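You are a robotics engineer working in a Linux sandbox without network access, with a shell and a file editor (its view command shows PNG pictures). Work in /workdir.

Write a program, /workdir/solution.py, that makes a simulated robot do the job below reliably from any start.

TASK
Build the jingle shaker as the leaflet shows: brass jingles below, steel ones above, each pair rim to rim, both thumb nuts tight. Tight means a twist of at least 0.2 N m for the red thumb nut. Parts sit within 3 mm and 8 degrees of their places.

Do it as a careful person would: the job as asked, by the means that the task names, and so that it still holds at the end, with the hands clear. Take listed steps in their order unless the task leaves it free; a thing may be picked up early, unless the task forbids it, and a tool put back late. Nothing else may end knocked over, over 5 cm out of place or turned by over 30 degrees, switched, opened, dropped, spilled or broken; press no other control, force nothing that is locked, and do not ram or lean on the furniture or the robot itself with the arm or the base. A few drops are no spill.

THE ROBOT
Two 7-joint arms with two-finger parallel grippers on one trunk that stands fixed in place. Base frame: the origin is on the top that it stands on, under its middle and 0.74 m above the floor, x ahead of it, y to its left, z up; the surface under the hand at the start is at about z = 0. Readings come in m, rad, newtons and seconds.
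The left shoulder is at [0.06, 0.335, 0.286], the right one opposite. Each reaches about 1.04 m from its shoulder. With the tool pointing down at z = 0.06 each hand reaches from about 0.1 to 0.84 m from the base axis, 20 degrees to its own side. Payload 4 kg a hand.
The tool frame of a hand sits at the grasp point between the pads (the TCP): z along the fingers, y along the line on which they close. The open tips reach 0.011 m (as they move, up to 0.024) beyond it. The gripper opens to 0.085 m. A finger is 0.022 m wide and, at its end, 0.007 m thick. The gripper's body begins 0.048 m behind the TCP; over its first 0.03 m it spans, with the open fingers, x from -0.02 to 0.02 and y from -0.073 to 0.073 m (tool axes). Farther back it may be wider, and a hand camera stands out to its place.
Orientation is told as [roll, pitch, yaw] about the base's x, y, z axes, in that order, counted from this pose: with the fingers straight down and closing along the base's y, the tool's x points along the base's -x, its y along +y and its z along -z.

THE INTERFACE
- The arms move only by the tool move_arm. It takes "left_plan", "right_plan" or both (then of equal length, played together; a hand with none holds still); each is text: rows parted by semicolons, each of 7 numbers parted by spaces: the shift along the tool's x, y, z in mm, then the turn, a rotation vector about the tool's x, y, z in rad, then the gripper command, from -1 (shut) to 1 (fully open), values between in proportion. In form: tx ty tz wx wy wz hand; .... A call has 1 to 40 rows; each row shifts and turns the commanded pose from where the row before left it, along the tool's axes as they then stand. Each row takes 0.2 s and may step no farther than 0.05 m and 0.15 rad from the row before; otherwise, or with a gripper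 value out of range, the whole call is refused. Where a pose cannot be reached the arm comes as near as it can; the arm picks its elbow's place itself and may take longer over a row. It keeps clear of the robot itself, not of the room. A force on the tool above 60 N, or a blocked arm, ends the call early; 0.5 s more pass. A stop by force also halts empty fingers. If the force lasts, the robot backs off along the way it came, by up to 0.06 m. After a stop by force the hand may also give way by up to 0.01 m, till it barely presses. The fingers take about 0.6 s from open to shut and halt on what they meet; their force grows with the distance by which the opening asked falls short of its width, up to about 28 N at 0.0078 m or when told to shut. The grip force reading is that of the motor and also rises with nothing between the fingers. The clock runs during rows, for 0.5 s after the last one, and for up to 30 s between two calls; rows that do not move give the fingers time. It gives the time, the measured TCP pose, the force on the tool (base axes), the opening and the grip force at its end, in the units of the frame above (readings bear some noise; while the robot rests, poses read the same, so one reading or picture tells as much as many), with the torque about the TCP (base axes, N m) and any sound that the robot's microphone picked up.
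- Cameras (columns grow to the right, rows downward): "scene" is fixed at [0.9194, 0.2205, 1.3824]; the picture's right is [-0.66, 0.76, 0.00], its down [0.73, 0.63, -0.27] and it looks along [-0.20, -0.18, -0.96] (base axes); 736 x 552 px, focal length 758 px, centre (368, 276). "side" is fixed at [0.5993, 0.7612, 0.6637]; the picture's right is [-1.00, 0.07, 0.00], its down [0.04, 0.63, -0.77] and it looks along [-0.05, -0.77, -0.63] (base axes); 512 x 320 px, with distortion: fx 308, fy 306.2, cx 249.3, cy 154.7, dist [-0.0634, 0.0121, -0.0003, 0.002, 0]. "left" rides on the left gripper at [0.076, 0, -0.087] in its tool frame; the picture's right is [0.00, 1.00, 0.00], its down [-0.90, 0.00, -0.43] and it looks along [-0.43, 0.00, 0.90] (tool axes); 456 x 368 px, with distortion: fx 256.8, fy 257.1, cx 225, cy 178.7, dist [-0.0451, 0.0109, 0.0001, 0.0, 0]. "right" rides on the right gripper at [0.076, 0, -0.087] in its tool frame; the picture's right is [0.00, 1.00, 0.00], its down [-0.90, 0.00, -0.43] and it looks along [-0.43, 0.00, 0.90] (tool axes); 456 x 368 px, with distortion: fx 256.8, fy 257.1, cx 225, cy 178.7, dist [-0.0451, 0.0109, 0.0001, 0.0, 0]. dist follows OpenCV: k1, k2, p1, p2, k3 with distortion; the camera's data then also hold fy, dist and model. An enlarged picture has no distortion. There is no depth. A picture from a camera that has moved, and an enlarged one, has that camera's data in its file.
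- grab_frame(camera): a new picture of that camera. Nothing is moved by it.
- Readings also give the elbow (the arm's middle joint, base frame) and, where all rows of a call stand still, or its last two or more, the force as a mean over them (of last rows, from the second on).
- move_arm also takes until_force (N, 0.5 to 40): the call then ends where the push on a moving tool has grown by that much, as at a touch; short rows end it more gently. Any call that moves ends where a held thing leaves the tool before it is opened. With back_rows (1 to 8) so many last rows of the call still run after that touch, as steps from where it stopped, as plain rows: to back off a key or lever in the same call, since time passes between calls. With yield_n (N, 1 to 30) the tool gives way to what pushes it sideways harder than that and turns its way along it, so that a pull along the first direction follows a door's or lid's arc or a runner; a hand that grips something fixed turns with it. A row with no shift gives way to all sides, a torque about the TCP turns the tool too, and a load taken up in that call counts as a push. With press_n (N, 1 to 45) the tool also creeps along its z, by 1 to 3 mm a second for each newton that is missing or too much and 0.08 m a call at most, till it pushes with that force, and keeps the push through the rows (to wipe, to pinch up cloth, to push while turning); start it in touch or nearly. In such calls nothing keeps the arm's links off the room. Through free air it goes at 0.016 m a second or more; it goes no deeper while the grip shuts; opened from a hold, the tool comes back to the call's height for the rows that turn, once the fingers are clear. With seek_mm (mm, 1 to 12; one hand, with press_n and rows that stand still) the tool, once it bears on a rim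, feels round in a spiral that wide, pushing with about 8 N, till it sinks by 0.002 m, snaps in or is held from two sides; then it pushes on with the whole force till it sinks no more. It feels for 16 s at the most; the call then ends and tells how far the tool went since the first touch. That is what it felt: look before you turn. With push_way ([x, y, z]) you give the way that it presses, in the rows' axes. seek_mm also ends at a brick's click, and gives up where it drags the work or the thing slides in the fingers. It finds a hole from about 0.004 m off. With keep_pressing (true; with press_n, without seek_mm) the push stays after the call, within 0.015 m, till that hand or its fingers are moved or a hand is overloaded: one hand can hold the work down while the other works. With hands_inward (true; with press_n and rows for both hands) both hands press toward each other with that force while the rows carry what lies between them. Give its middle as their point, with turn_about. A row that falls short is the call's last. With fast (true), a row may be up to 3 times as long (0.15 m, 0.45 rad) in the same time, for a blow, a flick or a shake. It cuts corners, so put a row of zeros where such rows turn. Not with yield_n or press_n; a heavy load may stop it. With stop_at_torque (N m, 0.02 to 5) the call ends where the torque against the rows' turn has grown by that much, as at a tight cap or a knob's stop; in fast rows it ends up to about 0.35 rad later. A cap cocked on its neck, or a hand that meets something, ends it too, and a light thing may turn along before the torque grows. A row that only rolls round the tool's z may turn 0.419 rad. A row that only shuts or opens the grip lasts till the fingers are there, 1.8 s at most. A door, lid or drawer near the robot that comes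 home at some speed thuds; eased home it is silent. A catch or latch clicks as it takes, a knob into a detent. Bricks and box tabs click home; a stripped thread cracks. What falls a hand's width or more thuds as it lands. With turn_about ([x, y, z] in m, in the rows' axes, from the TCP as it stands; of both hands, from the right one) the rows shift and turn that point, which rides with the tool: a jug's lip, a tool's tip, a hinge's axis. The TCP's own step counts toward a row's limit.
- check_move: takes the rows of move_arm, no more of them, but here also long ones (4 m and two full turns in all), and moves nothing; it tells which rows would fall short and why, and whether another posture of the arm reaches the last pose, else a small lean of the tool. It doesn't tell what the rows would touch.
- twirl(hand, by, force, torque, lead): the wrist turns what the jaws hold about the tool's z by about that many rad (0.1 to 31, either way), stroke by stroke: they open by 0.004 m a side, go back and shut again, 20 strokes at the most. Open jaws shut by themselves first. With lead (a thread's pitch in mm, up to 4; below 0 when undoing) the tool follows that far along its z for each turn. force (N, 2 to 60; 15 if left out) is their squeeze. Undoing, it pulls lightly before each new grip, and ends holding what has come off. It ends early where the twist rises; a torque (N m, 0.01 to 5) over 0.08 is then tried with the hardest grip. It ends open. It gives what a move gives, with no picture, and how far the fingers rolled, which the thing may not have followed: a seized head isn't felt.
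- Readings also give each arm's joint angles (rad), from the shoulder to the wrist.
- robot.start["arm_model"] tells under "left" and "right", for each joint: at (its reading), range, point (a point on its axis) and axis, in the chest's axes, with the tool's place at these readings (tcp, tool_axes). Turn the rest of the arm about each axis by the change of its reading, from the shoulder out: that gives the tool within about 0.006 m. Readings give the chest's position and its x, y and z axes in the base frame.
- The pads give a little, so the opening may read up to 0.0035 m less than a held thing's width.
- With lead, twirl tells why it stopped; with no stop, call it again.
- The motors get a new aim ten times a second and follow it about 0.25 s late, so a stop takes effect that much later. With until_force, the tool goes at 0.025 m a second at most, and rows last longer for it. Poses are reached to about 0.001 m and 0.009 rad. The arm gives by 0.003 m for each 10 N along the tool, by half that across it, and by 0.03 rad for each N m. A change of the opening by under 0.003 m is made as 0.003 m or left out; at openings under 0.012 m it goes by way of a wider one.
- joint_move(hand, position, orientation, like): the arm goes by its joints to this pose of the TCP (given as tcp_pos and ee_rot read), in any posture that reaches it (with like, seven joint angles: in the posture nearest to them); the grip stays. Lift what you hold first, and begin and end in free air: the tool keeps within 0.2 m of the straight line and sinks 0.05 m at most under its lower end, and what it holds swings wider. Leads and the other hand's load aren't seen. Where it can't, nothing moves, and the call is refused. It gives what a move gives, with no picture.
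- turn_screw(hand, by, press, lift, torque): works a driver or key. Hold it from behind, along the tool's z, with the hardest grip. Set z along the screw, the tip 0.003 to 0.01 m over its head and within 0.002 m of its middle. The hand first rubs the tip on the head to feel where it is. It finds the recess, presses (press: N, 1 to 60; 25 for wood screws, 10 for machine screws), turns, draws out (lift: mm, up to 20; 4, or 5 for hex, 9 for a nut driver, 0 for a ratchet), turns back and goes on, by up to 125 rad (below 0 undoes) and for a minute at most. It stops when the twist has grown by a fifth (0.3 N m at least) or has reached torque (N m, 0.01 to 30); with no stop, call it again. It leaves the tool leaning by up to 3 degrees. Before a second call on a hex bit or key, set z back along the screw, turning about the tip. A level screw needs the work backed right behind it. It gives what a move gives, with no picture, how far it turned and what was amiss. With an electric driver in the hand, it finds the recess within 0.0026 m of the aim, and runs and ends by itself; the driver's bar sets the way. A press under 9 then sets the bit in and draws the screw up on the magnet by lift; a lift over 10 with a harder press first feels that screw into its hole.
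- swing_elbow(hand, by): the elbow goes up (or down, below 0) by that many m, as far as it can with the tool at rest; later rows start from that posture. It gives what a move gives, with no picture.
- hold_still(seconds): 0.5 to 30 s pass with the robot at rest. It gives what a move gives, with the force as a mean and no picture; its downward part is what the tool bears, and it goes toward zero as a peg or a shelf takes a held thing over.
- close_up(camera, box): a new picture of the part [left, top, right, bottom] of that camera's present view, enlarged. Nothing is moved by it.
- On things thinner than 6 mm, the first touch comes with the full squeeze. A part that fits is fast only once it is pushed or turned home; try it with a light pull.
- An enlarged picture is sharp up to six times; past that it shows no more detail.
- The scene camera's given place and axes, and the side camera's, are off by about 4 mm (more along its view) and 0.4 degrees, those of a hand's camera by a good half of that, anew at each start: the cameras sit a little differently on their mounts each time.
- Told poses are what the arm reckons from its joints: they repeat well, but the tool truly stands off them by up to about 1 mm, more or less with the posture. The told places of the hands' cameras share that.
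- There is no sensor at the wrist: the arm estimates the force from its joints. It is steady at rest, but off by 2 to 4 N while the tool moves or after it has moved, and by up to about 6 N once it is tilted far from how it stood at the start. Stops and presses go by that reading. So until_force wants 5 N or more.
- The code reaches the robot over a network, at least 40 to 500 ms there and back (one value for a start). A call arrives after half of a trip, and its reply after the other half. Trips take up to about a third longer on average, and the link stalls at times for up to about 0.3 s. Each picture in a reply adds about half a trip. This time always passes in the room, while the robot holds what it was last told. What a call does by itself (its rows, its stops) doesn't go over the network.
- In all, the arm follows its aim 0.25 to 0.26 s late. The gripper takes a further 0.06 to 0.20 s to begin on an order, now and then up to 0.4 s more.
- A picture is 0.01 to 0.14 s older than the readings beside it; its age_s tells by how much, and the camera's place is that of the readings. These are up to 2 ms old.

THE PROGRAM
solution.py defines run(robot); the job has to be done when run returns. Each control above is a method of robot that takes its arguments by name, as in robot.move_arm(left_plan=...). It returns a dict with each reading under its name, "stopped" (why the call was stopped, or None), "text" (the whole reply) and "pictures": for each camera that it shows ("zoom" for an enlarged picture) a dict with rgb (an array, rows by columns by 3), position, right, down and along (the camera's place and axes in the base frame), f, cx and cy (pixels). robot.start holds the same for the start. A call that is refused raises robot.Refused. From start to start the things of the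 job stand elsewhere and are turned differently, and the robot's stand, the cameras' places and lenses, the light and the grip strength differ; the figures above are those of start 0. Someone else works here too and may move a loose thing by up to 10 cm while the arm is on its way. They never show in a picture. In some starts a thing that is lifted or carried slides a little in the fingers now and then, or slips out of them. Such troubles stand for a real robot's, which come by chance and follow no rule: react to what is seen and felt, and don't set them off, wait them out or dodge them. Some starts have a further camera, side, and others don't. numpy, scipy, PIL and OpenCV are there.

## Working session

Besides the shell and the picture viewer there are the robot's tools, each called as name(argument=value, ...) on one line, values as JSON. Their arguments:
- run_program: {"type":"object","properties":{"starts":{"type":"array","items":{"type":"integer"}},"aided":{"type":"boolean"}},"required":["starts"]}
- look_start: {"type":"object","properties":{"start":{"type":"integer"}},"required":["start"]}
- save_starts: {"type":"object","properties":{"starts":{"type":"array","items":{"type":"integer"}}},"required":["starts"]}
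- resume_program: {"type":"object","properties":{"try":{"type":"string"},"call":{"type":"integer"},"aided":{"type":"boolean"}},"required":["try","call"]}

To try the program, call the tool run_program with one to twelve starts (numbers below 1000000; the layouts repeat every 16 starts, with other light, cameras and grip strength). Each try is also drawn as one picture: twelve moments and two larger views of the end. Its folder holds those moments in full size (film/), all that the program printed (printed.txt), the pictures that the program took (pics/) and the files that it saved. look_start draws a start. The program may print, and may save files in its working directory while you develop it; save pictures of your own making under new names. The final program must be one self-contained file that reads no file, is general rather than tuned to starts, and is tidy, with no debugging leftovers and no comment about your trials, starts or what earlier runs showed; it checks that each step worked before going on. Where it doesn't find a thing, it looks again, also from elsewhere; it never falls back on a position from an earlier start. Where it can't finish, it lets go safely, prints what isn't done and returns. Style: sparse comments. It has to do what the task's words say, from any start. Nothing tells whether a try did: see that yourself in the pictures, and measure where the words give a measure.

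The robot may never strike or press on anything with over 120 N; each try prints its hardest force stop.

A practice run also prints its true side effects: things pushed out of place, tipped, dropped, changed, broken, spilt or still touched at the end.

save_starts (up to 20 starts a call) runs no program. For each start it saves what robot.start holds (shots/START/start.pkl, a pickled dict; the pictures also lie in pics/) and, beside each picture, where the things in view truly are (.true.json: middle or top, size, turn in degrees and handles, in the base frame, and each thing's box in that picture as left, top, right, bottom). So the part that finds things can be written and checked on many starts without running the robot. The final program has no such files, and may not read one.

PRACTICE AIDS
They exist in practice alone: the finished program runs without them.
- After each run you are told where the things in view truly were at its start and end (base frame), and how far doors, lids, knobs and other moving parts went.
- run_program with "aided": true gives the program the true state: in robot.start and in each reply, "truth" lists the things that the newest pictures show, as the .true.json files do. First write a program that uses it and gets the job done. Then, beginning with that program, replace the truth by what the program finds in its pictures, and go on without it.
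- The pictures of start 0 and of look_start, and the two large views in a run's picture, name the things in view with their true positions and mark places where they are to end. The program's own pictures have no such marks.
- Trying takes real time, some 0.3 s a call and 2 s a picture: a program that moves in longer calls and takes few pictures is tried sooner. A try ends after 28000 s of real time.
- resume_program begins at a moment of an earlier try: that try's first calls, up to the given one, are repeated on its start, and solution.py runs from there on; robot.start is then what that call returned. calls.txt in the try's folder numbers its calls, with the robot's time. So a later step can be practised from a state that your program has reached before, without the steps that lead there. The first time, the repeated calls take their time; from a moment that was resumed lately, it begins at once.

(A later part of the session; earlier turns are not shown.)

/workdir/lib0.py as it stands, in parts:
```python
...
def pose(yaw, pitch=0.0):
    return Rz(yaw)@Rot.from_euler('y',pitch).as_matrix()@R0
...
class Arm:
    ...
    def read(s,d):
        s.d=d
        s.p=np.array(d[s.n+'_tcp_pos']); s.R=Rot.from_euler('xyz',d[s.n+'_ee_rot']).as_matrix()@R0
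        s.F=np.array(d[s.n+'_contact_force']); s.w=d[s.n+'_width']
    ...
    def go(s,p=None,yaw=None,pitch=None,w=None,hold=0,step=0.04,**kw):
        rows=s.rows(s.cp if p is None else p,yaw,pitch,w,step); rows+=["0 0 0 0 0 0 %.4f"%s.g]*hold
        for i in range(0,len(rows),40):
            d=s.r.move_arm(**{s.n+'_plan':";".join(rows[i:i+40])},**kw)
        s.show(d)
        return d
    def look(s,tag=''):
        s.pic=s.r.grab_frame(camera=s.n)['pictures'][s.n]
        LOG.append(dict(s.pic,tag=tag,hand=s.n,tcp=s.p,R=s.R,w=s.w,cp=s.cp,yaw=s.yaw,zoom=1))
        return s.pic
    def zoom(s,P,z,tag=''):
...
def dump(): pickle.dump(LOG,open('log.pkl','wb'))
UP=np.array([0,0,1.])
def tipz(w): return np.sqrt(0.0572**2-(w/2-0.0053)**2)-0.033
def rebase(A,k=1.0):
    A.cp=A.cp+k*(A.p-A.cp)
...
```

View /tmp/a.png

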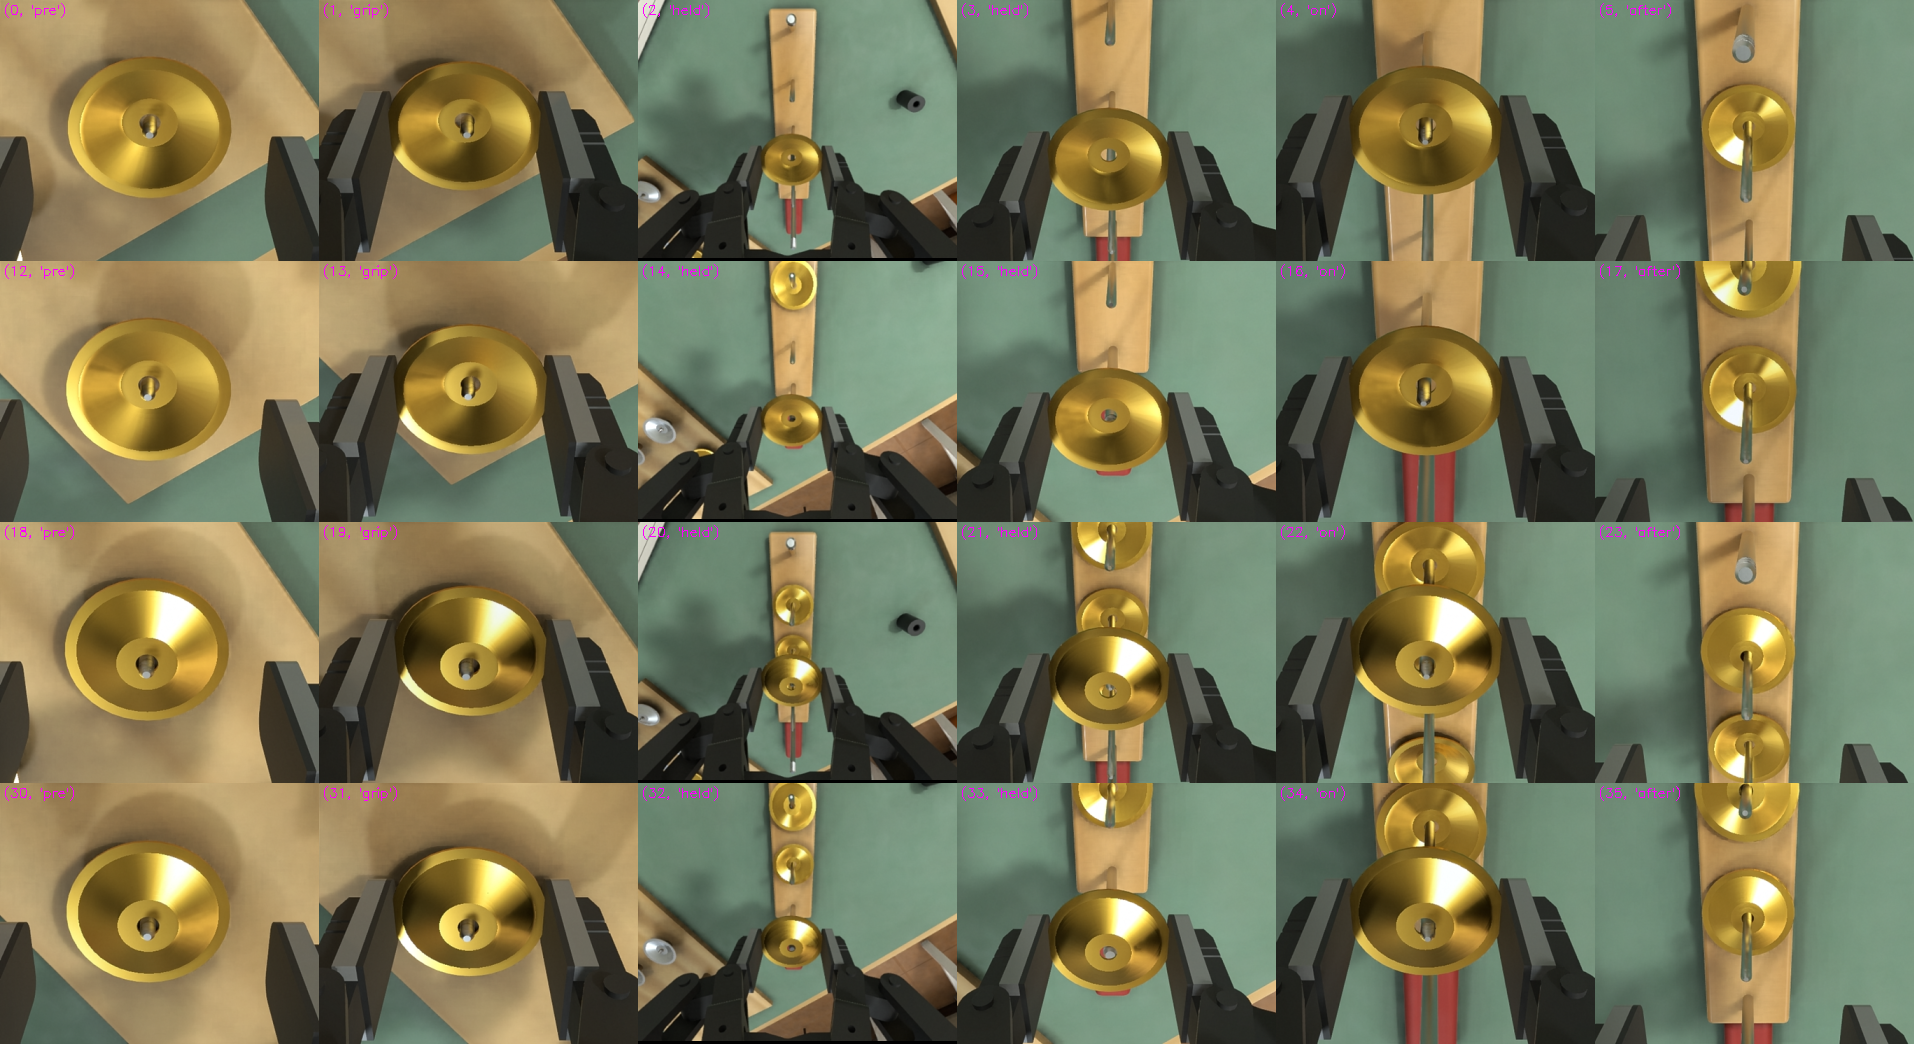

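```bash
cd /workdir; tail -3 runs/006*/calls.txt; python3 - <<'EOF'
s=open('lib0.py').read()
s=s[:s.index('def rebase')]+'''def rebase(A,k=0.4):
    A.cp=A.cp+k*(A.p-A.cp)
    e=Rot.from_matrix(A.R@pose(A.yaw,A.pitch).T).as_rotvec()
    A.yaw+=0.3*e[2]
def to(A,p,yaw=None,w=None,tol=0.0004,n=3,hold=0,**kw):
    p=np.array(p,float); yaw=A.want if yaw is None else yaw; A.want=yaw
    A.go(p,yaw,w=w,hold=hold,**kw); rebase(A)
    for i in range(n):
        if np.linalg.norm((A.p-p)[:2])<tol: break
        A.go(p,yaw,hold=1); rebase(A)
def hd(a): return np.array([np.cos(a),np.sin(a),0])
def stop(A):
    A.cp=A.p.copy()
'''
open('lib0.py','w').write(s)
EOF
cat lib0.py > solution.py; cat >> solution.py <<'EOF'
def spacer(L,S,P,zb,yaw):
    print('== spacer')
    dz=tipz(0.02)-0.012
    S=np.array(S)
    to(L,S+UP*0.1,yaw,w=0.036,n=0); to(L,S+UP*(dz+0.025),n=1); L.zoom(S,4,'pre')
    to(L,S+UP*dz,n=1); L.go(w=0,hold=3); L.zoom(S,3,'grip')
    L.go(L.cp+UP*0.015,step=0.005); L.go([*L.cp[:2],0.16])
    to(L,P+UP*(dz+0.026+0.012)-0.03*pose(yaw)[:,0],n=0); L.zoom(L.p+L.R@[0.008,0,dz+0.013],2.5,'held')
    to(L,P+UP*(dz+0.026+0.006),n=1); to(L,P+UP*(dz+0.026+0.002),n=3)
    L.go(L.cp-UP*0.008,step=0.002,hold=2); L.zoom(L.p+L.R@[0,0,dz+0.013],3,'on')
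    L.go([*L.cp[:2],zb+0.026+dz+0.002],step=0.01,hold=2,until_force=8)
    L.go(w=0.034,hold=2); L.go([*L.cp[:2],0.15]); L.zoom([*P[:2],zb+0.02],2.5,'after')
def rail(L,C,ra,c,a,zb):
    print('== rail')
    dz=tipz(0.032)-0.008; C=np.array(C)
    to(L,C+UP*0.1,ra,w=0.048,n=0); to(L,C+UP*(dz+0.02),n=1); L.zoom(C,2,'pre')
    to(L,C+UP*dz,n=2); L.go(w=0,hold=3); L.look('grip')
    L.go(L.cp+UP*0.015,step=0.005); L.go([*L.cp[:2],0.16])
    P=c+UP*0.101
    to(L,P+UP*(dz+0.010+0.015)+0.045*pose(a)[:,1],a,n=0); L.look('held'); L.zoom(L.p+L.R@[0.025,0,dz],1.7,'held')
    to(L,P+UP*(dz+0.010+0.006),n=1); to(L,P+UP*(dz+0.010+0.002),n=3); L.look('over')
    for k in range(3): L.go(L.cp-UP*0.004,step=0.002,hold=2)
    L.look('on')
    L.go([*L.cp[:2],zb+0.010+dz+0.001],step=0.004,hold=2,until_force=10); L.look('down')
    L.go(w=0.046,hold=2); L.go([*L.cp[:2],0.15]); L.look('after')
def run(robot):
    L=Arm(robot,'left',1.0); R=Arm(robot,'right')
    R.go([0.45,-0.3,0.2])
    a=-0.59095; u=hd(a); c=np.array([0.49587,-0.02421,0]); a+=np.pi
    to(L,[0.5,0.2,0.16],a,n=0)
    spacer(L,[0.5473,0.1102,0.026],c+0.108*u+UP*0.101,0.018,a)
    spacer(L,[0.6222,0.2638,0.035],c-0.108*u+UP*0.101,0.018,a)
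    rail(L,[0.50643,0.30817,0.031],np.pi+0.1129,c,a,0.044)
    dump()
EOF
```

```text
167 199.7 s move_arm
168 200.9 s move_arm
169 201.1 s close_up
```

resume_program(try="006_start0", call=168, aided=true)

```text
start 0: the program ran to its end; ended at 289 s after 72 calls; force stops 0; side effects: none; picture: runs/007_start0/film.png
truly, at the start (base frame, m): shaker frame middle [0.533, -0.049, 0.051], turned -34.0 degrees; brass jingle middle [0.696, -0.418, 0.025], turned -178.0 degrees; brass jingle middle [0.693, -0.342, 0.025], turned -178.0 degrees; brass jingle middle [0.69, -0.266, 0.025], turned -178.0 degrees; brass jingle middle [0.62, -0.421, 0.021], turned -178.0 degrees; brass jingle middle [0.617, -0.345, 0.021], turned -178.0 degrees; brass jingle middle [0.614, -0.269, 0.021], turned -178.0 degrees; shaker spacer middle [0.548, 0.11, 0.013], turned 4.0 degrees; shaker spacer middle [0.622, 0.264, 0.022], turned -173.0 degrees; yellow shaker rail middle [0.506, 0.308, 0.026], turned -173.0 degrees; steel jingle middle [0.544, -0.424, 0.025], turned -178.0 degrees; steel jingle middle [0.541, -0.348, 0.025], turned -178.0 degrees; steel jingle middle [0.538, -0.272, 0.025], turned -178.0 degrees; steel jingle middle [0.468, -0.427, 0.021], turned -178.0 degrees; steel jingle middle [0.465, -0.351, 0.021], turned -178.0 degrees; steel jingle middle [0.462, -0.275, 0.021], turned -178.0 degrees
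truly, at the end (base frame, m): shaker frame middle [0.533, -0.05, 0.051], turned -34.0 degrees; brass jingle middle [0.543, -0.056, 0.021], turned -179.0 degrees; brass jingle middle [0.497, -0.024, 0.021], turned -179.0 degrees; brass jingle middle [0.449, 0.007, 0.021], turned -175.0 degrees; brass jingle middle [0.543, -0.056, 0.026], turned -180.0 degrees; brass jingle middle [0.496, -0.024, 0.026], turned -179.0 degrees; brass jingle middle [0.449, 0.006, 0.026], turned -177.0 degrees; shaker spacer middle [0.586, -0.084, 0.031], turned 4.0 degrees; shaker spacer middle [0.631, 0.213, 0.022], turned -174.0 degrees; yellow shaker rail middle [0.456, -0.076, 0.005], turned 157.0 degrees; steel jingle middle [0.544, -0.424, 0.025], turned -178.0 degrees; steel jingle middle [0.541, -0.348, 0.025], turned -178.0 degrees; steel jingle middle [0.538, -0.272, 0.025], turned -178.0 degrees; steel jingle middle [0.468, -0.427, 0.021], turned -178.0 degrees; steel jingle middle [0.465, -0.351, 0.021], turned -178.0 degrees; steel jingle middle [0.462, -0.275, 0.021], turned -178.0 degrees
.5  0.6] T [-0.32, -0.06, -0.09] w 0.0319 27.6 q [ 0.09  0.64  0.06  1.83 -0.07  0.67 -0.09]  
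l t 272.0 p [0.5063 0.3087 0.1629] err [-0.4  0.5  2.9] [-3 -2 -5] F [ 1.1  0.8 -0.9] T [-0.15, 0.16, -0.09] w 0.0319 28.4 q [ 0.1   0.48  0.08  1.73 -0.05  0.93 -0.11]  
l t 274.7 p [ 0.4689 -0.0615  0.1432] err [-1.9  0.1  2. ] [ 6  2 -8] F [-0.8  1.2  1.4] T [-0.2, -0.09, -0.17] w 0.0 19.9 q [ 0.7   0.76 -0.13  1.28  0.1   1.12 -0.23] stopped in row 10 (left hand): the held thing left the tool; the commanded pose is now the measured one {'stopped in row 10 (left hand)': 'the held thing left the tool; the commanded pose is now the measured one'}
l t 276.3 p [ 0.4947 -0.0246  0.1334] err [-1.2 -0.4  1.2] [ 3  4 -8] F [-0.4  1.   1.4] T [-0.26, -0.11, -0.06] w 0.0 19.8 q [ 0.61  0.76 -0.13  1.32  0.1   1.08 -0.16]  
l t 277.3 p [ 0.4948 -0.0239  0.1333] err [-1.1  0.3  1.1] [ 6  2 -6] F [-0.4  1.4  0.8] T [-0.33, -0.16, -0.1] w 0.0 19.9 q [ 0.61  0.76 -0.13  1.32  0.1   1.08 -0.16]  
l t 278.2 p [ 0.4956 -0.0241  0.1288] err [-0.3  0.1  0.6] [4 3 2] F [-1.   1.4  0.3] T [-0.21, -0.21, -0.08] w 0.0 19.0 q [ 0.61  0.76 -0.12  1.32  0.1   1.07 -0.16]  
l t 280.1 p [ 0.4959 -0.0244  0.1254] err [ 0.1 -0.2  1. ] [5 2 2] F [-1.   0.6  1.2] T [-0.14, -0.2, -0.08] w 0.0 20.5 q [ 0.61  0.77 -0.12  1.32  0.1   1.06 -0.16]  
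l t 281.7 p [ 0.4955 -0.0242  0.1212] err [-0.3 -0.   0.8] [5 2 2] F [-0.1  0.8  0.7] T [-0.18, -0.04, -0.02] w 0.0 19.7 q [ 0.61  0.77 -0.12  1.33  0.1   1.05 -0.17]  
l t 283.4 p [ 0.4958 -0.0243  0.1167] err [ 0.  -0.1  0.3] [5 2 2] F [-0.4  1.3  2.5] T [-0.16, -0.11, 0.05] w 0.0 19.6 q [ 0.61  0.78 -0.12  1.33  0.1   1.04 -0.17]  
l t 285.2 p [ 0.4958 -0.0242  0.1127] err [ 0.  -0.  42.5] [5 2 2] F [-0.4  0.2  2.7] T [-0.06, -0.01, -0.04] w 0.0 19.4 q [ 0.62  0.78 -0.12  1.34  0.1   1.03 -0.17] stopped in row 4 (left hand): the force on the tool changed by as much as was asked; the commanded pose now lies on the row's line, as far along as the tool got {'stopped in row 4 (left hand)': "the force on the tool changed by as much as was asked; the commanded pose now lies on the row's line, as far along as the tool got"}
l t 287.5 p [ 0.4958 -0.0241  0.1127] err [ 0.   0.1 42.5] [5 2 2] F [0.  0.2 1.3] T [-0.11, -0.03, -0.05] w 0.0456 0.1 q [ 0.62  0.78 -0.12  1.34  0.1   1.03 -0.17]  
l t 288.7 p [ 0.4958 -0.0243  0.1929] err [ 0.  -0.1 42.9] [3 1 2] F [-0.8  0.8  1. ] T [-0.17, -0.12, -0.07] w 0.0456 0.1 q [ 0.61  0.7  -0.13  1.23  0.09  1.23 -0.16]
```

```bash
cd /workdir && ls && cat lib0.py && cat solution.py | tail -80 && cat runs/007_start0/printed.txt | head -80
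```

```text
dev.py
lib0.py
mont.py
pics
runs
shots
solution.py
start0
t1.py
t2.py
t3.py
t4.py
vis.py
import numpy as np, json, os, pickle
from scipy.spatial.transform import Rotation as Rot
R0=np.diag([-1.,1,-1])
def Rz(a): return Rot.from_euler('z',a).as_matrix()
def pose(yaw, pitch=0.0):
    return Rz(yaw)@Rot.from_euler('y',pitch).as_matrix()@R0
LOG=[]
class Arm:
    def __init__(s, robot, name, yaw=None):
        s.r=robot; s.n=name; s.read(robot.start); s.cp=s.p.copy(); s.g=1.0
        s.yaw=robot.start[name+'_ee_rot'][2] if yaw is None else yaw; s.pitch=0.0
        if abs(s.yaw)<0.01: s.yaw=0.0
    def read(s,d):
        s.d=d
        s.p=np.array(d[s.n+'_tcp_pos']); s.R=Rot.from_euler('xyz',d[s.n+'_ee_rot']).as_matrix()@R0
        s.F=np.array(d[s.n+'_contact_force']); s.w=d[s.n+'_width']
    def rows(s,p,yaw=None,pitch=None,w=None,step=0.04,astep=0.14):
        yaw=s.yaw if yaw is None else yaw; pitch=s.pitch if pitch is None else pitch
        if w is not None: s.g=np.clip(w/0.0425-1,-1,1)
        p=np.array(p,float)
        n=int(max(1,np.ceil(np.linalg.norm(p-s.cp)/step),np.ceil(np.hypot(yaw-s.yaw,pitch-s.pitch)/astep)))
        out=[]; d=(p-s.cp)/n; Rk=pose(s.yaw,s.pitch)
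        for k in range(1,n+1):
            Rn=pose(s.yaw+(yaw-s.yaw)*k/n,s.pitch+(pitch-s.pitch)*k/n)
            out.append("%.3f %.3f %.3f %.6f %.6f %.6f %.4f"%(*(Rk.T@d*1000),*Rot.from_matrix(Rk.T@Rn).as_rotvec(),s.g))
            Rk=Rn
        s.cp=p; s.yaw=yaw; s.pitch=pitch
        return out
    def show(s,d):
        s.read(d)
        print(s.n[0],'t',d['t'],'p',s.p,'err',np.round((s.p-s.cp)*1000,1),np.round(Rot.from_matrix(s.R@pose(s.yaw,s.pitch).T).as_rotvec()*1000).astype(int),'F',s.F,'T',d[s.n+'_wrist_torque'],'w',s.w,d[s.n+'_grip_force'],'q',np.round(d[s.n+'_joint angles'],2),d['stopped'] or '',{k:v for k,v in d.items() if not(k.startswith(('left','right','chest')) or k in('t','text','stopped','truth','pictures'))} or '')
    def go(s,p=None,yaw=None,pitch=None,w=None,hold=0,step=0.04,**kw):
        rows=s.rows(s.cp if p is None else p,yaw,pitch,w,step); rows+=["0 0 0 0 0 0 %.4f"%s.g]*hold
        for i in range(0,len(rows),40):
            d=s.r.move_arm(**{s.n+'_plan':";".join(rows[i:i+40])},**kw)
        s.show(d)
        return d
    def look(s,tag=''):
        s.pic=s.r.grab_frame(camera=s.n)['pictures'][s.n]
        LOG.append(dict(s.pic,tag=tag,hand=s.n,tcp=s.p,R=s.R,w=s.w,cp=s.cp,yaw=s.yaw,zoom=1))
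        return s.pic
    def zoom(s,P,z,tag=''):
        R=s.R; pos=s.p+R@[0.076,0,-0.087]
        v=np.array(P)-pos; al=R@[-0.43,0,0.903]
        u=225+256.8*(v@R[:,1])/(v@al); w=178.7+256.8*(v@(R@[-0.903,0,-0.43]))/(v@al)
        a,b=228/z,184/z
        u=np.clip(u,a,456-a); w=np.clip(w,b,368-b)
        d=s.r.close_up(camera=s.n,box=[u-a,w-b,u+a,w+b])
        LOG.append(dict(d['pictures']['zoom'],tag=tag,hand=s.n,tcp=s.p,R=s.R,w=s.w,cp=s.cp,yaw=s.yaw,zoom=z))
        return d['pictures']['zoom']
def dump(): pickle.dump(LOG,open('log.pkl','wb'))
UP=np.array([0,0,1.])
def tipz(w): return np.sqrt(0.0572**2-(w/2-0.0053)**2)-0.033
def rebase(A,k=0.4):
    A.cp=A.cp+k*(A.p-A.cp)
    e=Rot.from_matrix(A.R@pose(A.yaw,A.pitch).T).as_rotvec()
    A.yaw+=0.3*e[2]
def to(A,p,yaw=None,w=None,tol=0.0004,n=3,hold=0,**kw):
    p=np.array(p,float); yaw=A.want if yaw is None else yaw; A.want=yaw
    A.go(p,yaw,w=w,hold=hold,**kw); rebase(A)
    for i in range(n):
        if np.linalg.norm((A.p-p)[:2])<tol: break
        A.go(p,yaw,hold=1); rebase(A)
def hd(a): return np.array([np.cos(a),np.sin(a),0])
def stop(A):
    A.cp=A.p.copy()
        n=int(max(1,np.ceil(np.linalg.norm(p-s.cp)/step),np.ceil(np.hypot(yaw-s.yaw,pitch-s.pitch)/astep)))
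        out=[]; d=(p-s.cp)/n; Rk=pose(s.yaw,s.pitch)
        for k in range(1,n+1):
            Rn=pose(s.yaw+(yaw-s.yaw)*k/n,s.pitch+(pitch-s.pitch)*k/n)
            out.append("%.3f %.3f %.3f %.6f %.6f %.6f %.4f"%(*(Rk.T@d*1000),*Rot.from_matrix(Rk.T@Rn).as_rotvec(),s.g))
            Rk=Rn
        s.cp=p; s.yaw=yaw; s.pitch=pitch
        return out
    def show(s,d):
        s.read(d)
        print(s.n[0],'t',d['t'],'p',s.p,'err',np.round((s.p-s.cp)*1000,1),np.round(Rot.from_matrix(s.R@pose(s.yaw,s.pitch).T).as_rotvec()*1000).astype(int),'F',s.F,'T',d[s.n+'_wrist_torque'],'w',s.w,d[s.n+'_grip_force'],'q',np.round(d[s.n+'_joint angles'],2),d['stopped'] or '',{k:v for k,v in d.items() if not(k.startswith(('left','right','chest')) or k in('t','text','stopped','truth','pictures'))} or '')
    def go(s,p=None,yaw=None,pitch=None,w=None,hold=0,step=0.04,**kw):
        rows=s.rows(s.cp if p is None else p,yaw,pitch,w,step); rows+=["0 0 0 0 0 0 %.4f"%s.g]*hold
        for i in range(0,len(rows),40):
            d=s.r.move_arm(**{s.n+'_plan':";".join(rows[i:i+40])},**kw)
        s.show(d)
        return d
    def look(s,tag=''):
        s.pic=s.r.grab_frame(camera=s.n)['pictures'][s.n]
        LOG.append(dict(s.pic,tag=tag,hand=s.n,tcp=s.p,R=s.R,w=s.w,cp=s.cp,yaw=s.yaw,zoom=1))
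        return s.pic
    def zoom(s,P,z,tag=''):
        R=s.R; pos=s.p+R@[0.076,0,-0.087]
        v=np.array(P)-pos; al=R@[-0.43,0,0.903]
        u=225+256.8*(v@R[:,1])/(v@al); w=178.7+256.8*(v@(R@[-0.903,0,-0.43]))/(v@al)
        a,b=228/z,184/z
        u=np.clip(u,a,456-a); w=np.clip(w,b,368-b)
        d=s.r.close_up(camera=s.n,box=[u-a,w-b,u+a,w+b])
        LOG.append(dict(d['pictures']['zoom'],tag=tag,hand=s.n,tcp=s.p,R=s.R,w=s.w,cp=s.cp,yaw=s.yaw,zoom=z))
        return d['pictures']['zoom']
def dump(): pickle.dump(LOG,open('log.pkl','wb'))
UP=np.array([0,0,1.])
def tipz(w): return np.sqrt(0.0572**2-(w/2-0.0053)**2)-0.033
def rebase(A,k=0.4):
    A.cp=A.cp+k*(A.p-A.cp)
    e=Rot.from_matrix(A.R@pose(A.yaw,A.pitch).T).as_rotvec()
    A.yaw+=0.3*e[2]
def to(A,p,yaw=None,w=None,tol=0.0004,n=3,hold=0,**kw):
    p=np.array(p,float); yaw=A.want if yaw is None else yaw; A.want=yaw
    A.go(p,yaw,w=w,hold=hold,**kw); rebase(A)
    for i in range(n):
        if np.linalg.norm((A.p-p)[:2])<tol: break
        A.go(p,yaw,hold=1); rebase(A)
def hd(a): return np.array([np.cos(a),np.sin(a),0])
def stop(A):
    A.cp=A.p.copy()
def spacer(L,S,P,zb,yaw):
    print('== spacer')
    dz=tipz(0.02)-0.012
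    S=np.array(S)
    to(L,S+UP*0.1,yaw,w=0.036,n=0); to(L,S+UP*(dz+0.025),n=1); L.zoom(S,4,'pre')
    to(L,S+UP*dz,n=1); L.go(w=0,hold=3); L.zoom(S,3,'grip')
    L.go(L.cp+UP*0.015,step=0.005); L.go([*L.cp[:2],0.16])
    to(L,P+UP*(dz+0.026+0.012)-0.03*pose(yaw)[:,0],n=0); L.zoom(L.p+L.R@[0.008,0,dz+0.013],2.5,'held')
    to(L,P+UP*(dz+0.026+0.006),n=1); to(L,P+UP*(dz+0.026+0.002),n=3)
    L.go(L.cp-UP*0.008,step=0.002,hold=2); L.zoom(L.p+L.R@[0,0,dz+0.013],3,'on')
    L.go([*L.cp[:2],zb+0.026+dz+0.002],step=0.01,hold=2,until_force=8)
    L.go(w=0.034,hold=2); L.go([*L.cp[:2],0.15]); L.zoom([*P[:2],zb+0.02],2.5,'after')
def rail(L,C,ra,c,a,zb):
    print('== rail')
    dz=tipz(0.032)-0.008; C=np.array(C)
    to(L,C+UP*0.1,ra,w=0.048,n=0); to(L,C+UP*(dz+0.02),n=1); L.zoom(C,2,'pre')
    to(L,C+UP*dz,n=2); L.go(w=0,hold=3); L.look('grip')
    L.go(L.cp+UP*0.015,step=0.005); L.go([*L.cp[:2],0.16])
    P=c+UP*0.101
    to(L,P+UP*(dz+0.010+0.015)+0.045*pose(a)[:,1],a,n=0); L.look('held'); L.zoom(L.p+L.R@[0.025,0,dz],1.7,'held')
    to(L,P+UP*(dz+0.010+0.006),n=1); to(L,P+UP*(dz+0.010+0.002),n=3); L.look('over')
    for k in range(3): L.go(L.cp-UP*0.004,step=0.002,hold=2)
    L.look('on')
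    L.go([*L.cp[:2],zb+0.010+dz+0.001],step=0.004,hold=2,until_force=10); L.look('down')
    L.go(w=0.046,hold=2); L.go([*L.cp[:2],0.15]); L.look('after')
def run(robot):
    L=Arm(robot,'left',1.0); R=Arm(robot,'right')
    R.go([0.45,-0.3,0.2])
    a=-0.59095; u=hd(a); c=np.array([0.49587,-0.02421,0]); a+=np.pi
    to(L,[0.5,0.2,0.16],a,n=0)
    spacer(L,[0.5473,0.1102,0.026],c+0.108*u+UP*0.101,0.018,a)
    spacer(L,[0.6222,0.2638,0.035],c-0.108*u+UP*0.101,0.018,a)
    rail(L,[0.50643,0.30817,0.031],np.pi+0.1129,c,a,0.044)
    dump()
r t 203.0 p [ 0.4488 -0.2995  0.1993] err [-1.2  0.5 -0.7] [ 7 -2  0] F [ 3.  -0.2 -0.2] T [-0.08, 0.53, -0.01] w 0.0851 0.1 q [-0.27  0.35 -0.45  1.84  0.18  0.98  2.3 ]  
l t 206.1 p [0.5    0.2001 0.1598] err [ 0.   0.1 -0.2] [2 2 6] F [0.4 1.8 0.3] T [-0.3, 0.07, 0.0] w 0.0851 0.0 q [ 0.22  0.51 -0.1   1.68  0.06  0.95  0.25]  
== spacer
l t 207.3 p [0.5478 0.1099 0.1261] err [ 0.5 -0.3  0.1] [ 1  3 -3] F [-1.5  1.9  2.2] T [-0.38, -0.15, -0.1] w 0.0361 0.1 q [ 0.37  0.71 -0.09  1.44  0.07  1.    0.12]  
l t 208.4 p [0.5468 0.1103 0.0633] err [-0.5  0.1  0.3] [-2  1 -5] F [-0.8  1.4  1.3] T [-0.24, -0.13, -0.09] w 0.0361 0.1 q [ 0.37  0.8  -0.09  1.5   0.08  0.85  0.11]  
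l t 209.4 p [0.5465 0.1104 0.0634] err [-0.8  0.2  0.4] [-2  2 -3] F [-0.7  1.3  1. ] T [-0.22, -0.11, -0.07] w 0.0361 0.0 q [ 0.37  0.8  -0.09  1.5   0.08  0.85  0.11]  
l t 210.5 p [0.5471 0.1102 0.038 ] err [-0.2  0.  -0. ] [-1  3 -3] F [-1.   1.4  1.4] T [-0.3, -0.17, -0.07] w 0.0361 0.0 q [ 0.37  0.84 -0.09  1.52  0.09  0.79  0.11]  
l t 212.2 p [0.5471 0.1103 0.038 ] err [-0.1  0.1 -0. ] [-1  3 -2] F [-0.9  1.4  1.6] T [-0.31, -0.17, -0.06] w 0.0196 27.6 q [ 0.37  0.84 -0.09  1.52  0.09  0.79  0.11]  
l t 213.7 p [0.5472 0.1099 0.0531] err [-0.  -0.3  0.1] [-1  3 -2] F [0.2 2.6 0. ] T [-0.38, 0.13, -0.09] w 0.0196 28.1 q [ 0.37  0.81 -0.09  1.51  0.08  0.83  0.11]  
l t 215.1 p [0.5471 0.1099 0.1604] err [-0.1 -0.3  0.4] [-1  3 -2] F [-0.4 -0.7 -0.4] T [0.11, -0.13, -0.1] w 0.0196 27.3 q [ 0.36  0.66 -0.1   1.4   0.07  1.08  0.12]  
l t 217.6 p [ 0.5621 -0.0673  0.152 ] err [1.5 0.4 1. ] [-3 -1  2] F [-1.3  1.5  0.3] T [-0.23, -0.2, -0.02] w 0.0196 27.5 q [ 0.63  0.93 -0.09  0.9   0.07  1.32 -0.12]  
l t 219.6 p [ 0.5861 -0.0855  0.1454] err [ 0.5 -1.1  0.4] [-3 -1  2] F [-0.1  2.6  1.8] T [-0.34, 0.0, 0.01] w 0.0196 27.8 q [ 0.64  1.03 -0.08  0.7   0.07  1.41 -0.11]  
l t 221.4 p [ 0.5853 -0.0843  0.1444] err [-0.3  0.1 -0.6] [-3 -1  2] F [0.9 2.5 0.9] T [-0.43, 0.11, -0.04] w 0.0196 27.7 q [ 0.64  1.02 -0.08  0.71  0.07  1.4  -0.11]  
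l t 222.2 p [ 0.5853 -0.0845  0.1407] err [-0.3 -0.1 -0.3] [-2  1  2] F [-0.1  2.8  1. ] T [-0.46, -0.04, -0.01] w 0.0196 28.0 q [ 0.64  1.03 -0.08  0.72  0.07  1.4  -0.11]  
l t 224.3 p [ 0.5851 -0.0842  0.1325] err [-0.4  0.2 -0.4] [-3 -1  2] F [-0.7  1.3  2. ] T [-0.27, -0.09, 0.0] w 0.0196 28.0 q [ 0.64  1.03 -0.08  0.74  0.07  1.38 -0.11]  
l t 228.6 p [ 0.5854 -0.0848  0.0569] err [-0.1 -0.4 -1.1] [-2  1  2] F [-2.1  0.3  1.1] T [-0.08, -0.38, 0.07] w 0.0196 27.2 q [ 0.64  1.1  -0.08  0.83  0.07  1.21 -0.11]  
l t 230.1 p [ 0.5854 -0.0848  0.057 ] err [-0.1 -0.4 -1. ] [-3 -1  2] F [-2.3  0.4  1.3] T [-0.08, -0.42, 0.07] w 0.0339 0.0 q [ 0.64  1.1  -0.08  0.83  0.07  1.21 -0.11]  
l t 231.3 p [ 0.5853 -0.0842  0.1493] err [-0.2  0.2 -0.7] [-3 -1  2] F [-0.2  1.5 -0.4] T [-0.17, -0.07, -0.06] w 0.0339 0.0 q [ 0.64  1.02 -0.08  0.71  0.07  1.41 -0.1 ]  
== spacer
l t 234.0 p [0.6223 0.2642 0.1342] err [ 0.1  0.4 -0.8] [-4  0 -1] F [-0.7 -0.5 -0.1] T [0.07, -0.14, -0.13] w 0.0367 0.1 q [ 0.06  0.76 -0.11  1.3   0.08  1.08  0.42]  
l t 235.1 p [0.6227 0.2634 0.0722] err [ 0.5 -0.4  0.2] [0 0 1] F [-1.5  2.2  1.5] T [-0.46, -0.21, -0.13] w 0.0367 0.0 q [ 0.06  0.84 -0.1   1.36  0.09  0.94  0.41]  
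l t 236.1 p [0.6219 0.264  0.0712] err [-0.3  0.2 -0.8] [-2  1  1] F [-0.3  1.8 -0.3] T [-0.37, -0.09, 0.0] w 0.0367 0.0 q [ 0.06  0.84 -0.1   1.36  0.09  0.94  0.41]  
l t 237.3 p [0.6217 0.2635 0.0457] err [-0.5 -0.3 -1.3] [-1  3  1] F [-0.9  0.5  0.9] T [-0.11, -0.18, -0.08] w 0.0367 0.0 q [ 0.06  0.88 -0.09  1.38  0.09  0.89  0.41]  
l t 238.4 p [0.6228 0.2642 0.0473] err [0.6 0.4 0.3] [-2  1  1] F [-0.3  0.8  0.4] T [-0.14, -0.09, -0.09] w 0.0367 0.1 q [ 0.06  0.88 -0.09  1.38  0.09  0.89  0.41]  
l t 240.2 p [0.6228 0.2642 0.0472] err [0.4 0.2 0.1] [-2  1  1] F [-0.8  1.   0.1] T [-0.16, -0.17, -0.08] w 0.0 23.2 q [ 0.06  0.88 -0.09  1.38  0.09  0.89  0.41]  
l t 241.7 p [0.622  0.2642 0.0619] err [-0.4  0.2 -0.2] [-2  1  1] F [-0.5  1.5  1.3] T [-0.3, -0.14, -0.2] w 0.0 22.9 q [ 0.06  0.86 -0.1   1.37  0.09  0.92  0.41]  
l t 243.0 p [0.6224 0.2636 0.1605] err [-0.  -0.4  0.5] [0 0 1] F [ 0.3  1.7 -0.8] T [-0.27, -0.07, -0.09] w 0.0 22.6 q [ 0.06  0.73 -0.11  1.26  0.08  1.15  0.42]  
l t 245.6 p [0.3806 0.0537 0.1517] err [-0.7  1.   0.7] [0 0 1] F [-0.3  2.7  1.1] T [-0.43, -0.03, -0.1] w 0.0 22.4 q [ 0.6   0.46 -0.16  1.82  0.09  0.87 -0.21]  
l t 246.7 p [0.4061 0.0355 0.1446] err [-0.1 -0.5 -0.4] [0 4 1] F [-1.6  1.   0.2] T [-0.29, -0.13, -0.1] w 0.0 22.8 q [ 0.6   0.53 -0.15  1.72  0.09  0.9  -0.2 ]  
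l t 247.7 p [0.4061 0.0359 0.1449] err [-0.1 -0.1 -0.1] [-2  1  1] F [-1.2  0.9  0.2] T [-0.26, -0.09, -0.11] w 0.0 22.5 q [ 0.6   0.53 -0.15  1.72  0.1   0.9  -0.2 ]  
l t 248.6 p [0.4056 0.0363 0.1414] err [-0.6  0.3  0.4] [-2  1  1] F [-0.9  0.8  2. ] T [-0.08, -0.13, -0.07] w 0.0 22.1 q [ 0.6   0.53 -0.15  1.73  0.1   0.89 -0.2 ]  
l t 249.7 p [0.406  0.0356 0.1409] err [-0.2 -0.4 -0.1] [-1  3  1] F [-0.4  0.7  0.8] T [-0.09, -0.04, -0.11] w 0.0 23.0 q [ 0.6   0.53 -0.15  1.73  0.1   0.89 -0.2 ]  
l t 250.7 p [0.4061 0.0356 0.1409] err [-0.1 -0.4 -0.1] [-2  1  1] F [-0.2  0.7  0.9] T [-0.09, -0.01, -0.11] w 0.0 22.7 q [ 0.6   0.53 -0.15  1.73  0.1   0.89 -0.2 ]  
l t 252.8 p [0.4067 0.0363 0.1329] err [ 0.5  0.5 -0.1] [-2  1  1] F [0.  0.1 0.4] T [-0.1, 0.02, -0.05] w 0.0 22.9 q [ 0.6   0.55 -0.15  1.74  0.1   0.87 -0.2 ]  
l t 254.4 p [0.4066 0.0363 0.1247] err [ 0.4  0.5 66.7] [1 2 1] F [-1.8  0.8  1.6] T [-0.12, -0.21, -0.11] w 0.0 18.0 q [ 0.6   0.56 -0.14  1.74  0.1   0.84 -0.2 ] stopped in row 2 (left hand): the force on the tool changed by as much as was asked; the commanded pose now lies on the row's line, as far along as the tool got {'stopped in row 2 (left hand)': "the force on the tool changed by as much as was asked; the commanded pose now lies on the row's line, as far along as the tool got"}
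l t 256.1 p [0.4067 0.0362 0.1248] err [ 0.5  0.4 66.8] [-2  1  1] F [-0.4  0.3  0.3] T [-0.06, -0.16, -0.12] w 0.0339 0.0 q [ 0.6   0.56 -0.14  1.74  0.1   0.84 -0.2 ]  
l t 257.5 p [0.406  0.0363 0.2171] err [-0.2  0.5 67.1] [-2  1  1] F [-0.9  1.5  0.2] T [-0.27, -0.07, -0.01] w 0.0339 0.0 q [ 0.59  0.44 -0.16  1.61  0.08  1.1  -0.18]  
== rail
l t 260.8 p [0.5075 0.3071 0.1981] err [ 1.1 -1.1 67.1] [-4  0 -6] F [-0.4  2.1  0.4] T [-0.4, -0.04, -0.12] w 0.0479 0.2 q [ 0.1   0.43  0.08  1.67 -0.04  1.04 -0.11]  
l t 262.0 p [0.5073 0.3084 0.106 ] err [ 0.9  0.2 39.8] [-4  2 -4] F [-0.8  0.8  0. ] T [-0.11, -0.21, -0.04] w 0.0479 0.1 q [ 0.09  0.57  0.07  1.79 -0.06  0.78 -0.1 ]  
l t 263.2 p [0.5064 0.3077 0.0906] err [-0.  -0.5 24.4] [-3  0  3] F [0.6 0.8 0.3] T [-0.27, 0.09, -0.11] w 0.0479 0.1 q [ 0.09  0.6   0.07  1.81 -0.06  0.73 -0.1 ]  
l t 264.3 p [0.5066 0.3087 0.0603] err [ 0.2  0.5 14.1] [-3  0  3] F [-0.3  0.9  0.7] T [-0.19, -0.06, -0.04] w 0.0479 0.0 q [ 0.09  0.65  0.07  1.84 -0.07  0.65 -0.1 ]  
l t 265.4 p [0.507  0.308  0.0547] err [ 0.6 -0.2  8.5] [-3  0  3] F [ 0.4  0.9 -0.1] T [-0.11, 0.01, -0.1] w 0.0479 0.0 q [ 0.09  0.66  0.06  1.84 -0.07  0.64 -0.1 ]  
l t 266.5 p [0.507  0.3083 0.0517] err [0.6 0.1 5.5] [-3  0  3] F [0.1 1.1 0.3] T [-0.18, -0.08, -0.13] w 0.0479 0.2 q [ 0.09  0.67  0.06  1.84 -0.07  0.63 -0.09]  
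l t 269.1 p [0.5069 0.3086 0.0517] err [0.2 0.4 3.3] [-3 -2 -5] F [0.5 0.4 1.9] T [-0.14, -0.22, -0.17] w 0.0319 27.8 q [ 0.09  0.67  0.06  1.84 -0.07  0.63 -0.09]  
l t 270.6 p [0.5067 0.3086 0.066 ] err [0.  0.4 2.6] [-3  0 -5] F [-0.6  2.5  0.6] T [-0.32, -0.06, -0.09] w 0.0319 27.6 q [ 0.09  0.64  0.06  1.83 -0.07  0.67 -0.09]  
l t 272.0 p [0.5063 0.3087 0.1629] err [-0.4  0.5  2.9] [-3 -2 -5] F [ 1.1  0.8 -0.9] T [-0.15, 0.16, -0.09] w 0.0319 28.4 q [ 0.1   0.48  0.08  1.73 -0.05  0.93 -0.11]  
l t 274.7 p [ 0.4689 -0.0615  0.1432] err [-1.9  0.1  2. ] [ 6  2 -8] F [-0.8  1.2  1.4] T [-0.2, -0.09, -0.17] w 0.0 19.9 q [ 0.7   0.76 -0.13  1.28  0.1   1.12 -0.23] stopped in row 10 (left hand): the held thing left the tool; the commanded pose is now the measured one {'stopped in row 10 (left hand)': 'the held thing left the tool; the commanded pose is now the measured one'}
l t 276.3 p [ 0.4947 -0.0246  0.1334] err [-1.2 -0.4  1.2] [ 3  4 -8] F [-0.4  1.   1.4] T [-0.26, -0.11, -0.06] w 0.0 19.8 q [ 0.61  0.76 -0.13  1.32  0.1   1.08 -0.16]  
l t 277.3 p [ 0.4948 -0.0239  0.1333] err [-1.1  0.3  1.1] [ 6  2 -6] F [-0.4  1.4  0.8] T [-0.33, -0.16, -0.1] w 0.0 19.9 q [ 0.61  0.76 -0.13  1.32  0.1   1.08 -0.16]  
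l t 278.2 p [ 0.4956 -0.0241  0.1288] err [-0.3  0.1  0.6] [4 3 2] F [-1.   1.4  0.3] T [-0.21, -0.21, -0.08] w 0.0 19.0 q [ 0.61  0.76 -0.12  1.32  0.1   1.07 -0.16]  
l t 280.1 p [ 0.4959 -0.0244  0.1254] err [ 0.1 -0.2  1. ] [5 2 2] F [-1.   0.6  1.2] T [-0.14, -0.2, -0.08] w 0.0 20.5 q [ 0.61  0.77 -0.12  1.32  0.1   1.06 -0.16]  
l t 281.7 p [ 0.4955 -0.0242  0.1212] err [-0.3 -0.   0.8] [5 2 2] F [-0.1  0.8  0.7] T [-0.18, -0.04, -0.02] w 0.0 19.7 q [ 0.61  0.77 -0.12  1.33  0.1   1.05 -0.17]  
l t 283.4 p [ 0.4958 -0.0243  0.1167] err [ 0.  -0.1  0.3] [5 2 2] F [-0.4  1.3  2.5] T [-0.16, -0.11, 0.05] w 0.0 19.6 q [ 0.61  0.78 -0.12  1.33  0.1   1.04 -0.17]  
l t 285.2 p [ 0.4958 -0.0242  0.1127] err [ 0.  -0.  42.5] [5 2 2] F [-0.4  0.2  2.7] T [-0.06, -0.01, -0.04] w 0.0 19.4 q [ 0.62  0.78 -0.12  1.34  0.1   1.03 -0.17] stopped in row 4 (left hand): the force on the tool changed by as much as was asked; the commanded pose now lies on the row's line, as far along as the tool got {'stopped in row 4 (left hand)': "the force on the tool changed by as much as was asked; the commanded pose now lies on the row's line, as far along as the tool got"}
l t 287.5 p [ 0.4958 -0.0241  0.1127] err [ 0.   0.1 42.5] [5 2 2] F [0.  0.2 1.3] T [-0.11, -0.03, -0.05] w 0.0456 0.1 q [ 0.62  0.78 -0.12  1.34  0.1   1.03 -0.17]  
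l t 288.7 p [ 0.4958 -0.0243  0.1929] err [ 0.  -0.1 42.9] [3 1 2] F [-0.8  0.8  1. ] T [-0.17, -0.12, -0.07] w 0.0456 0.1 q [ 0.61  0.7  -0.13  1.23  0.09  1.23 -0.16]  
```

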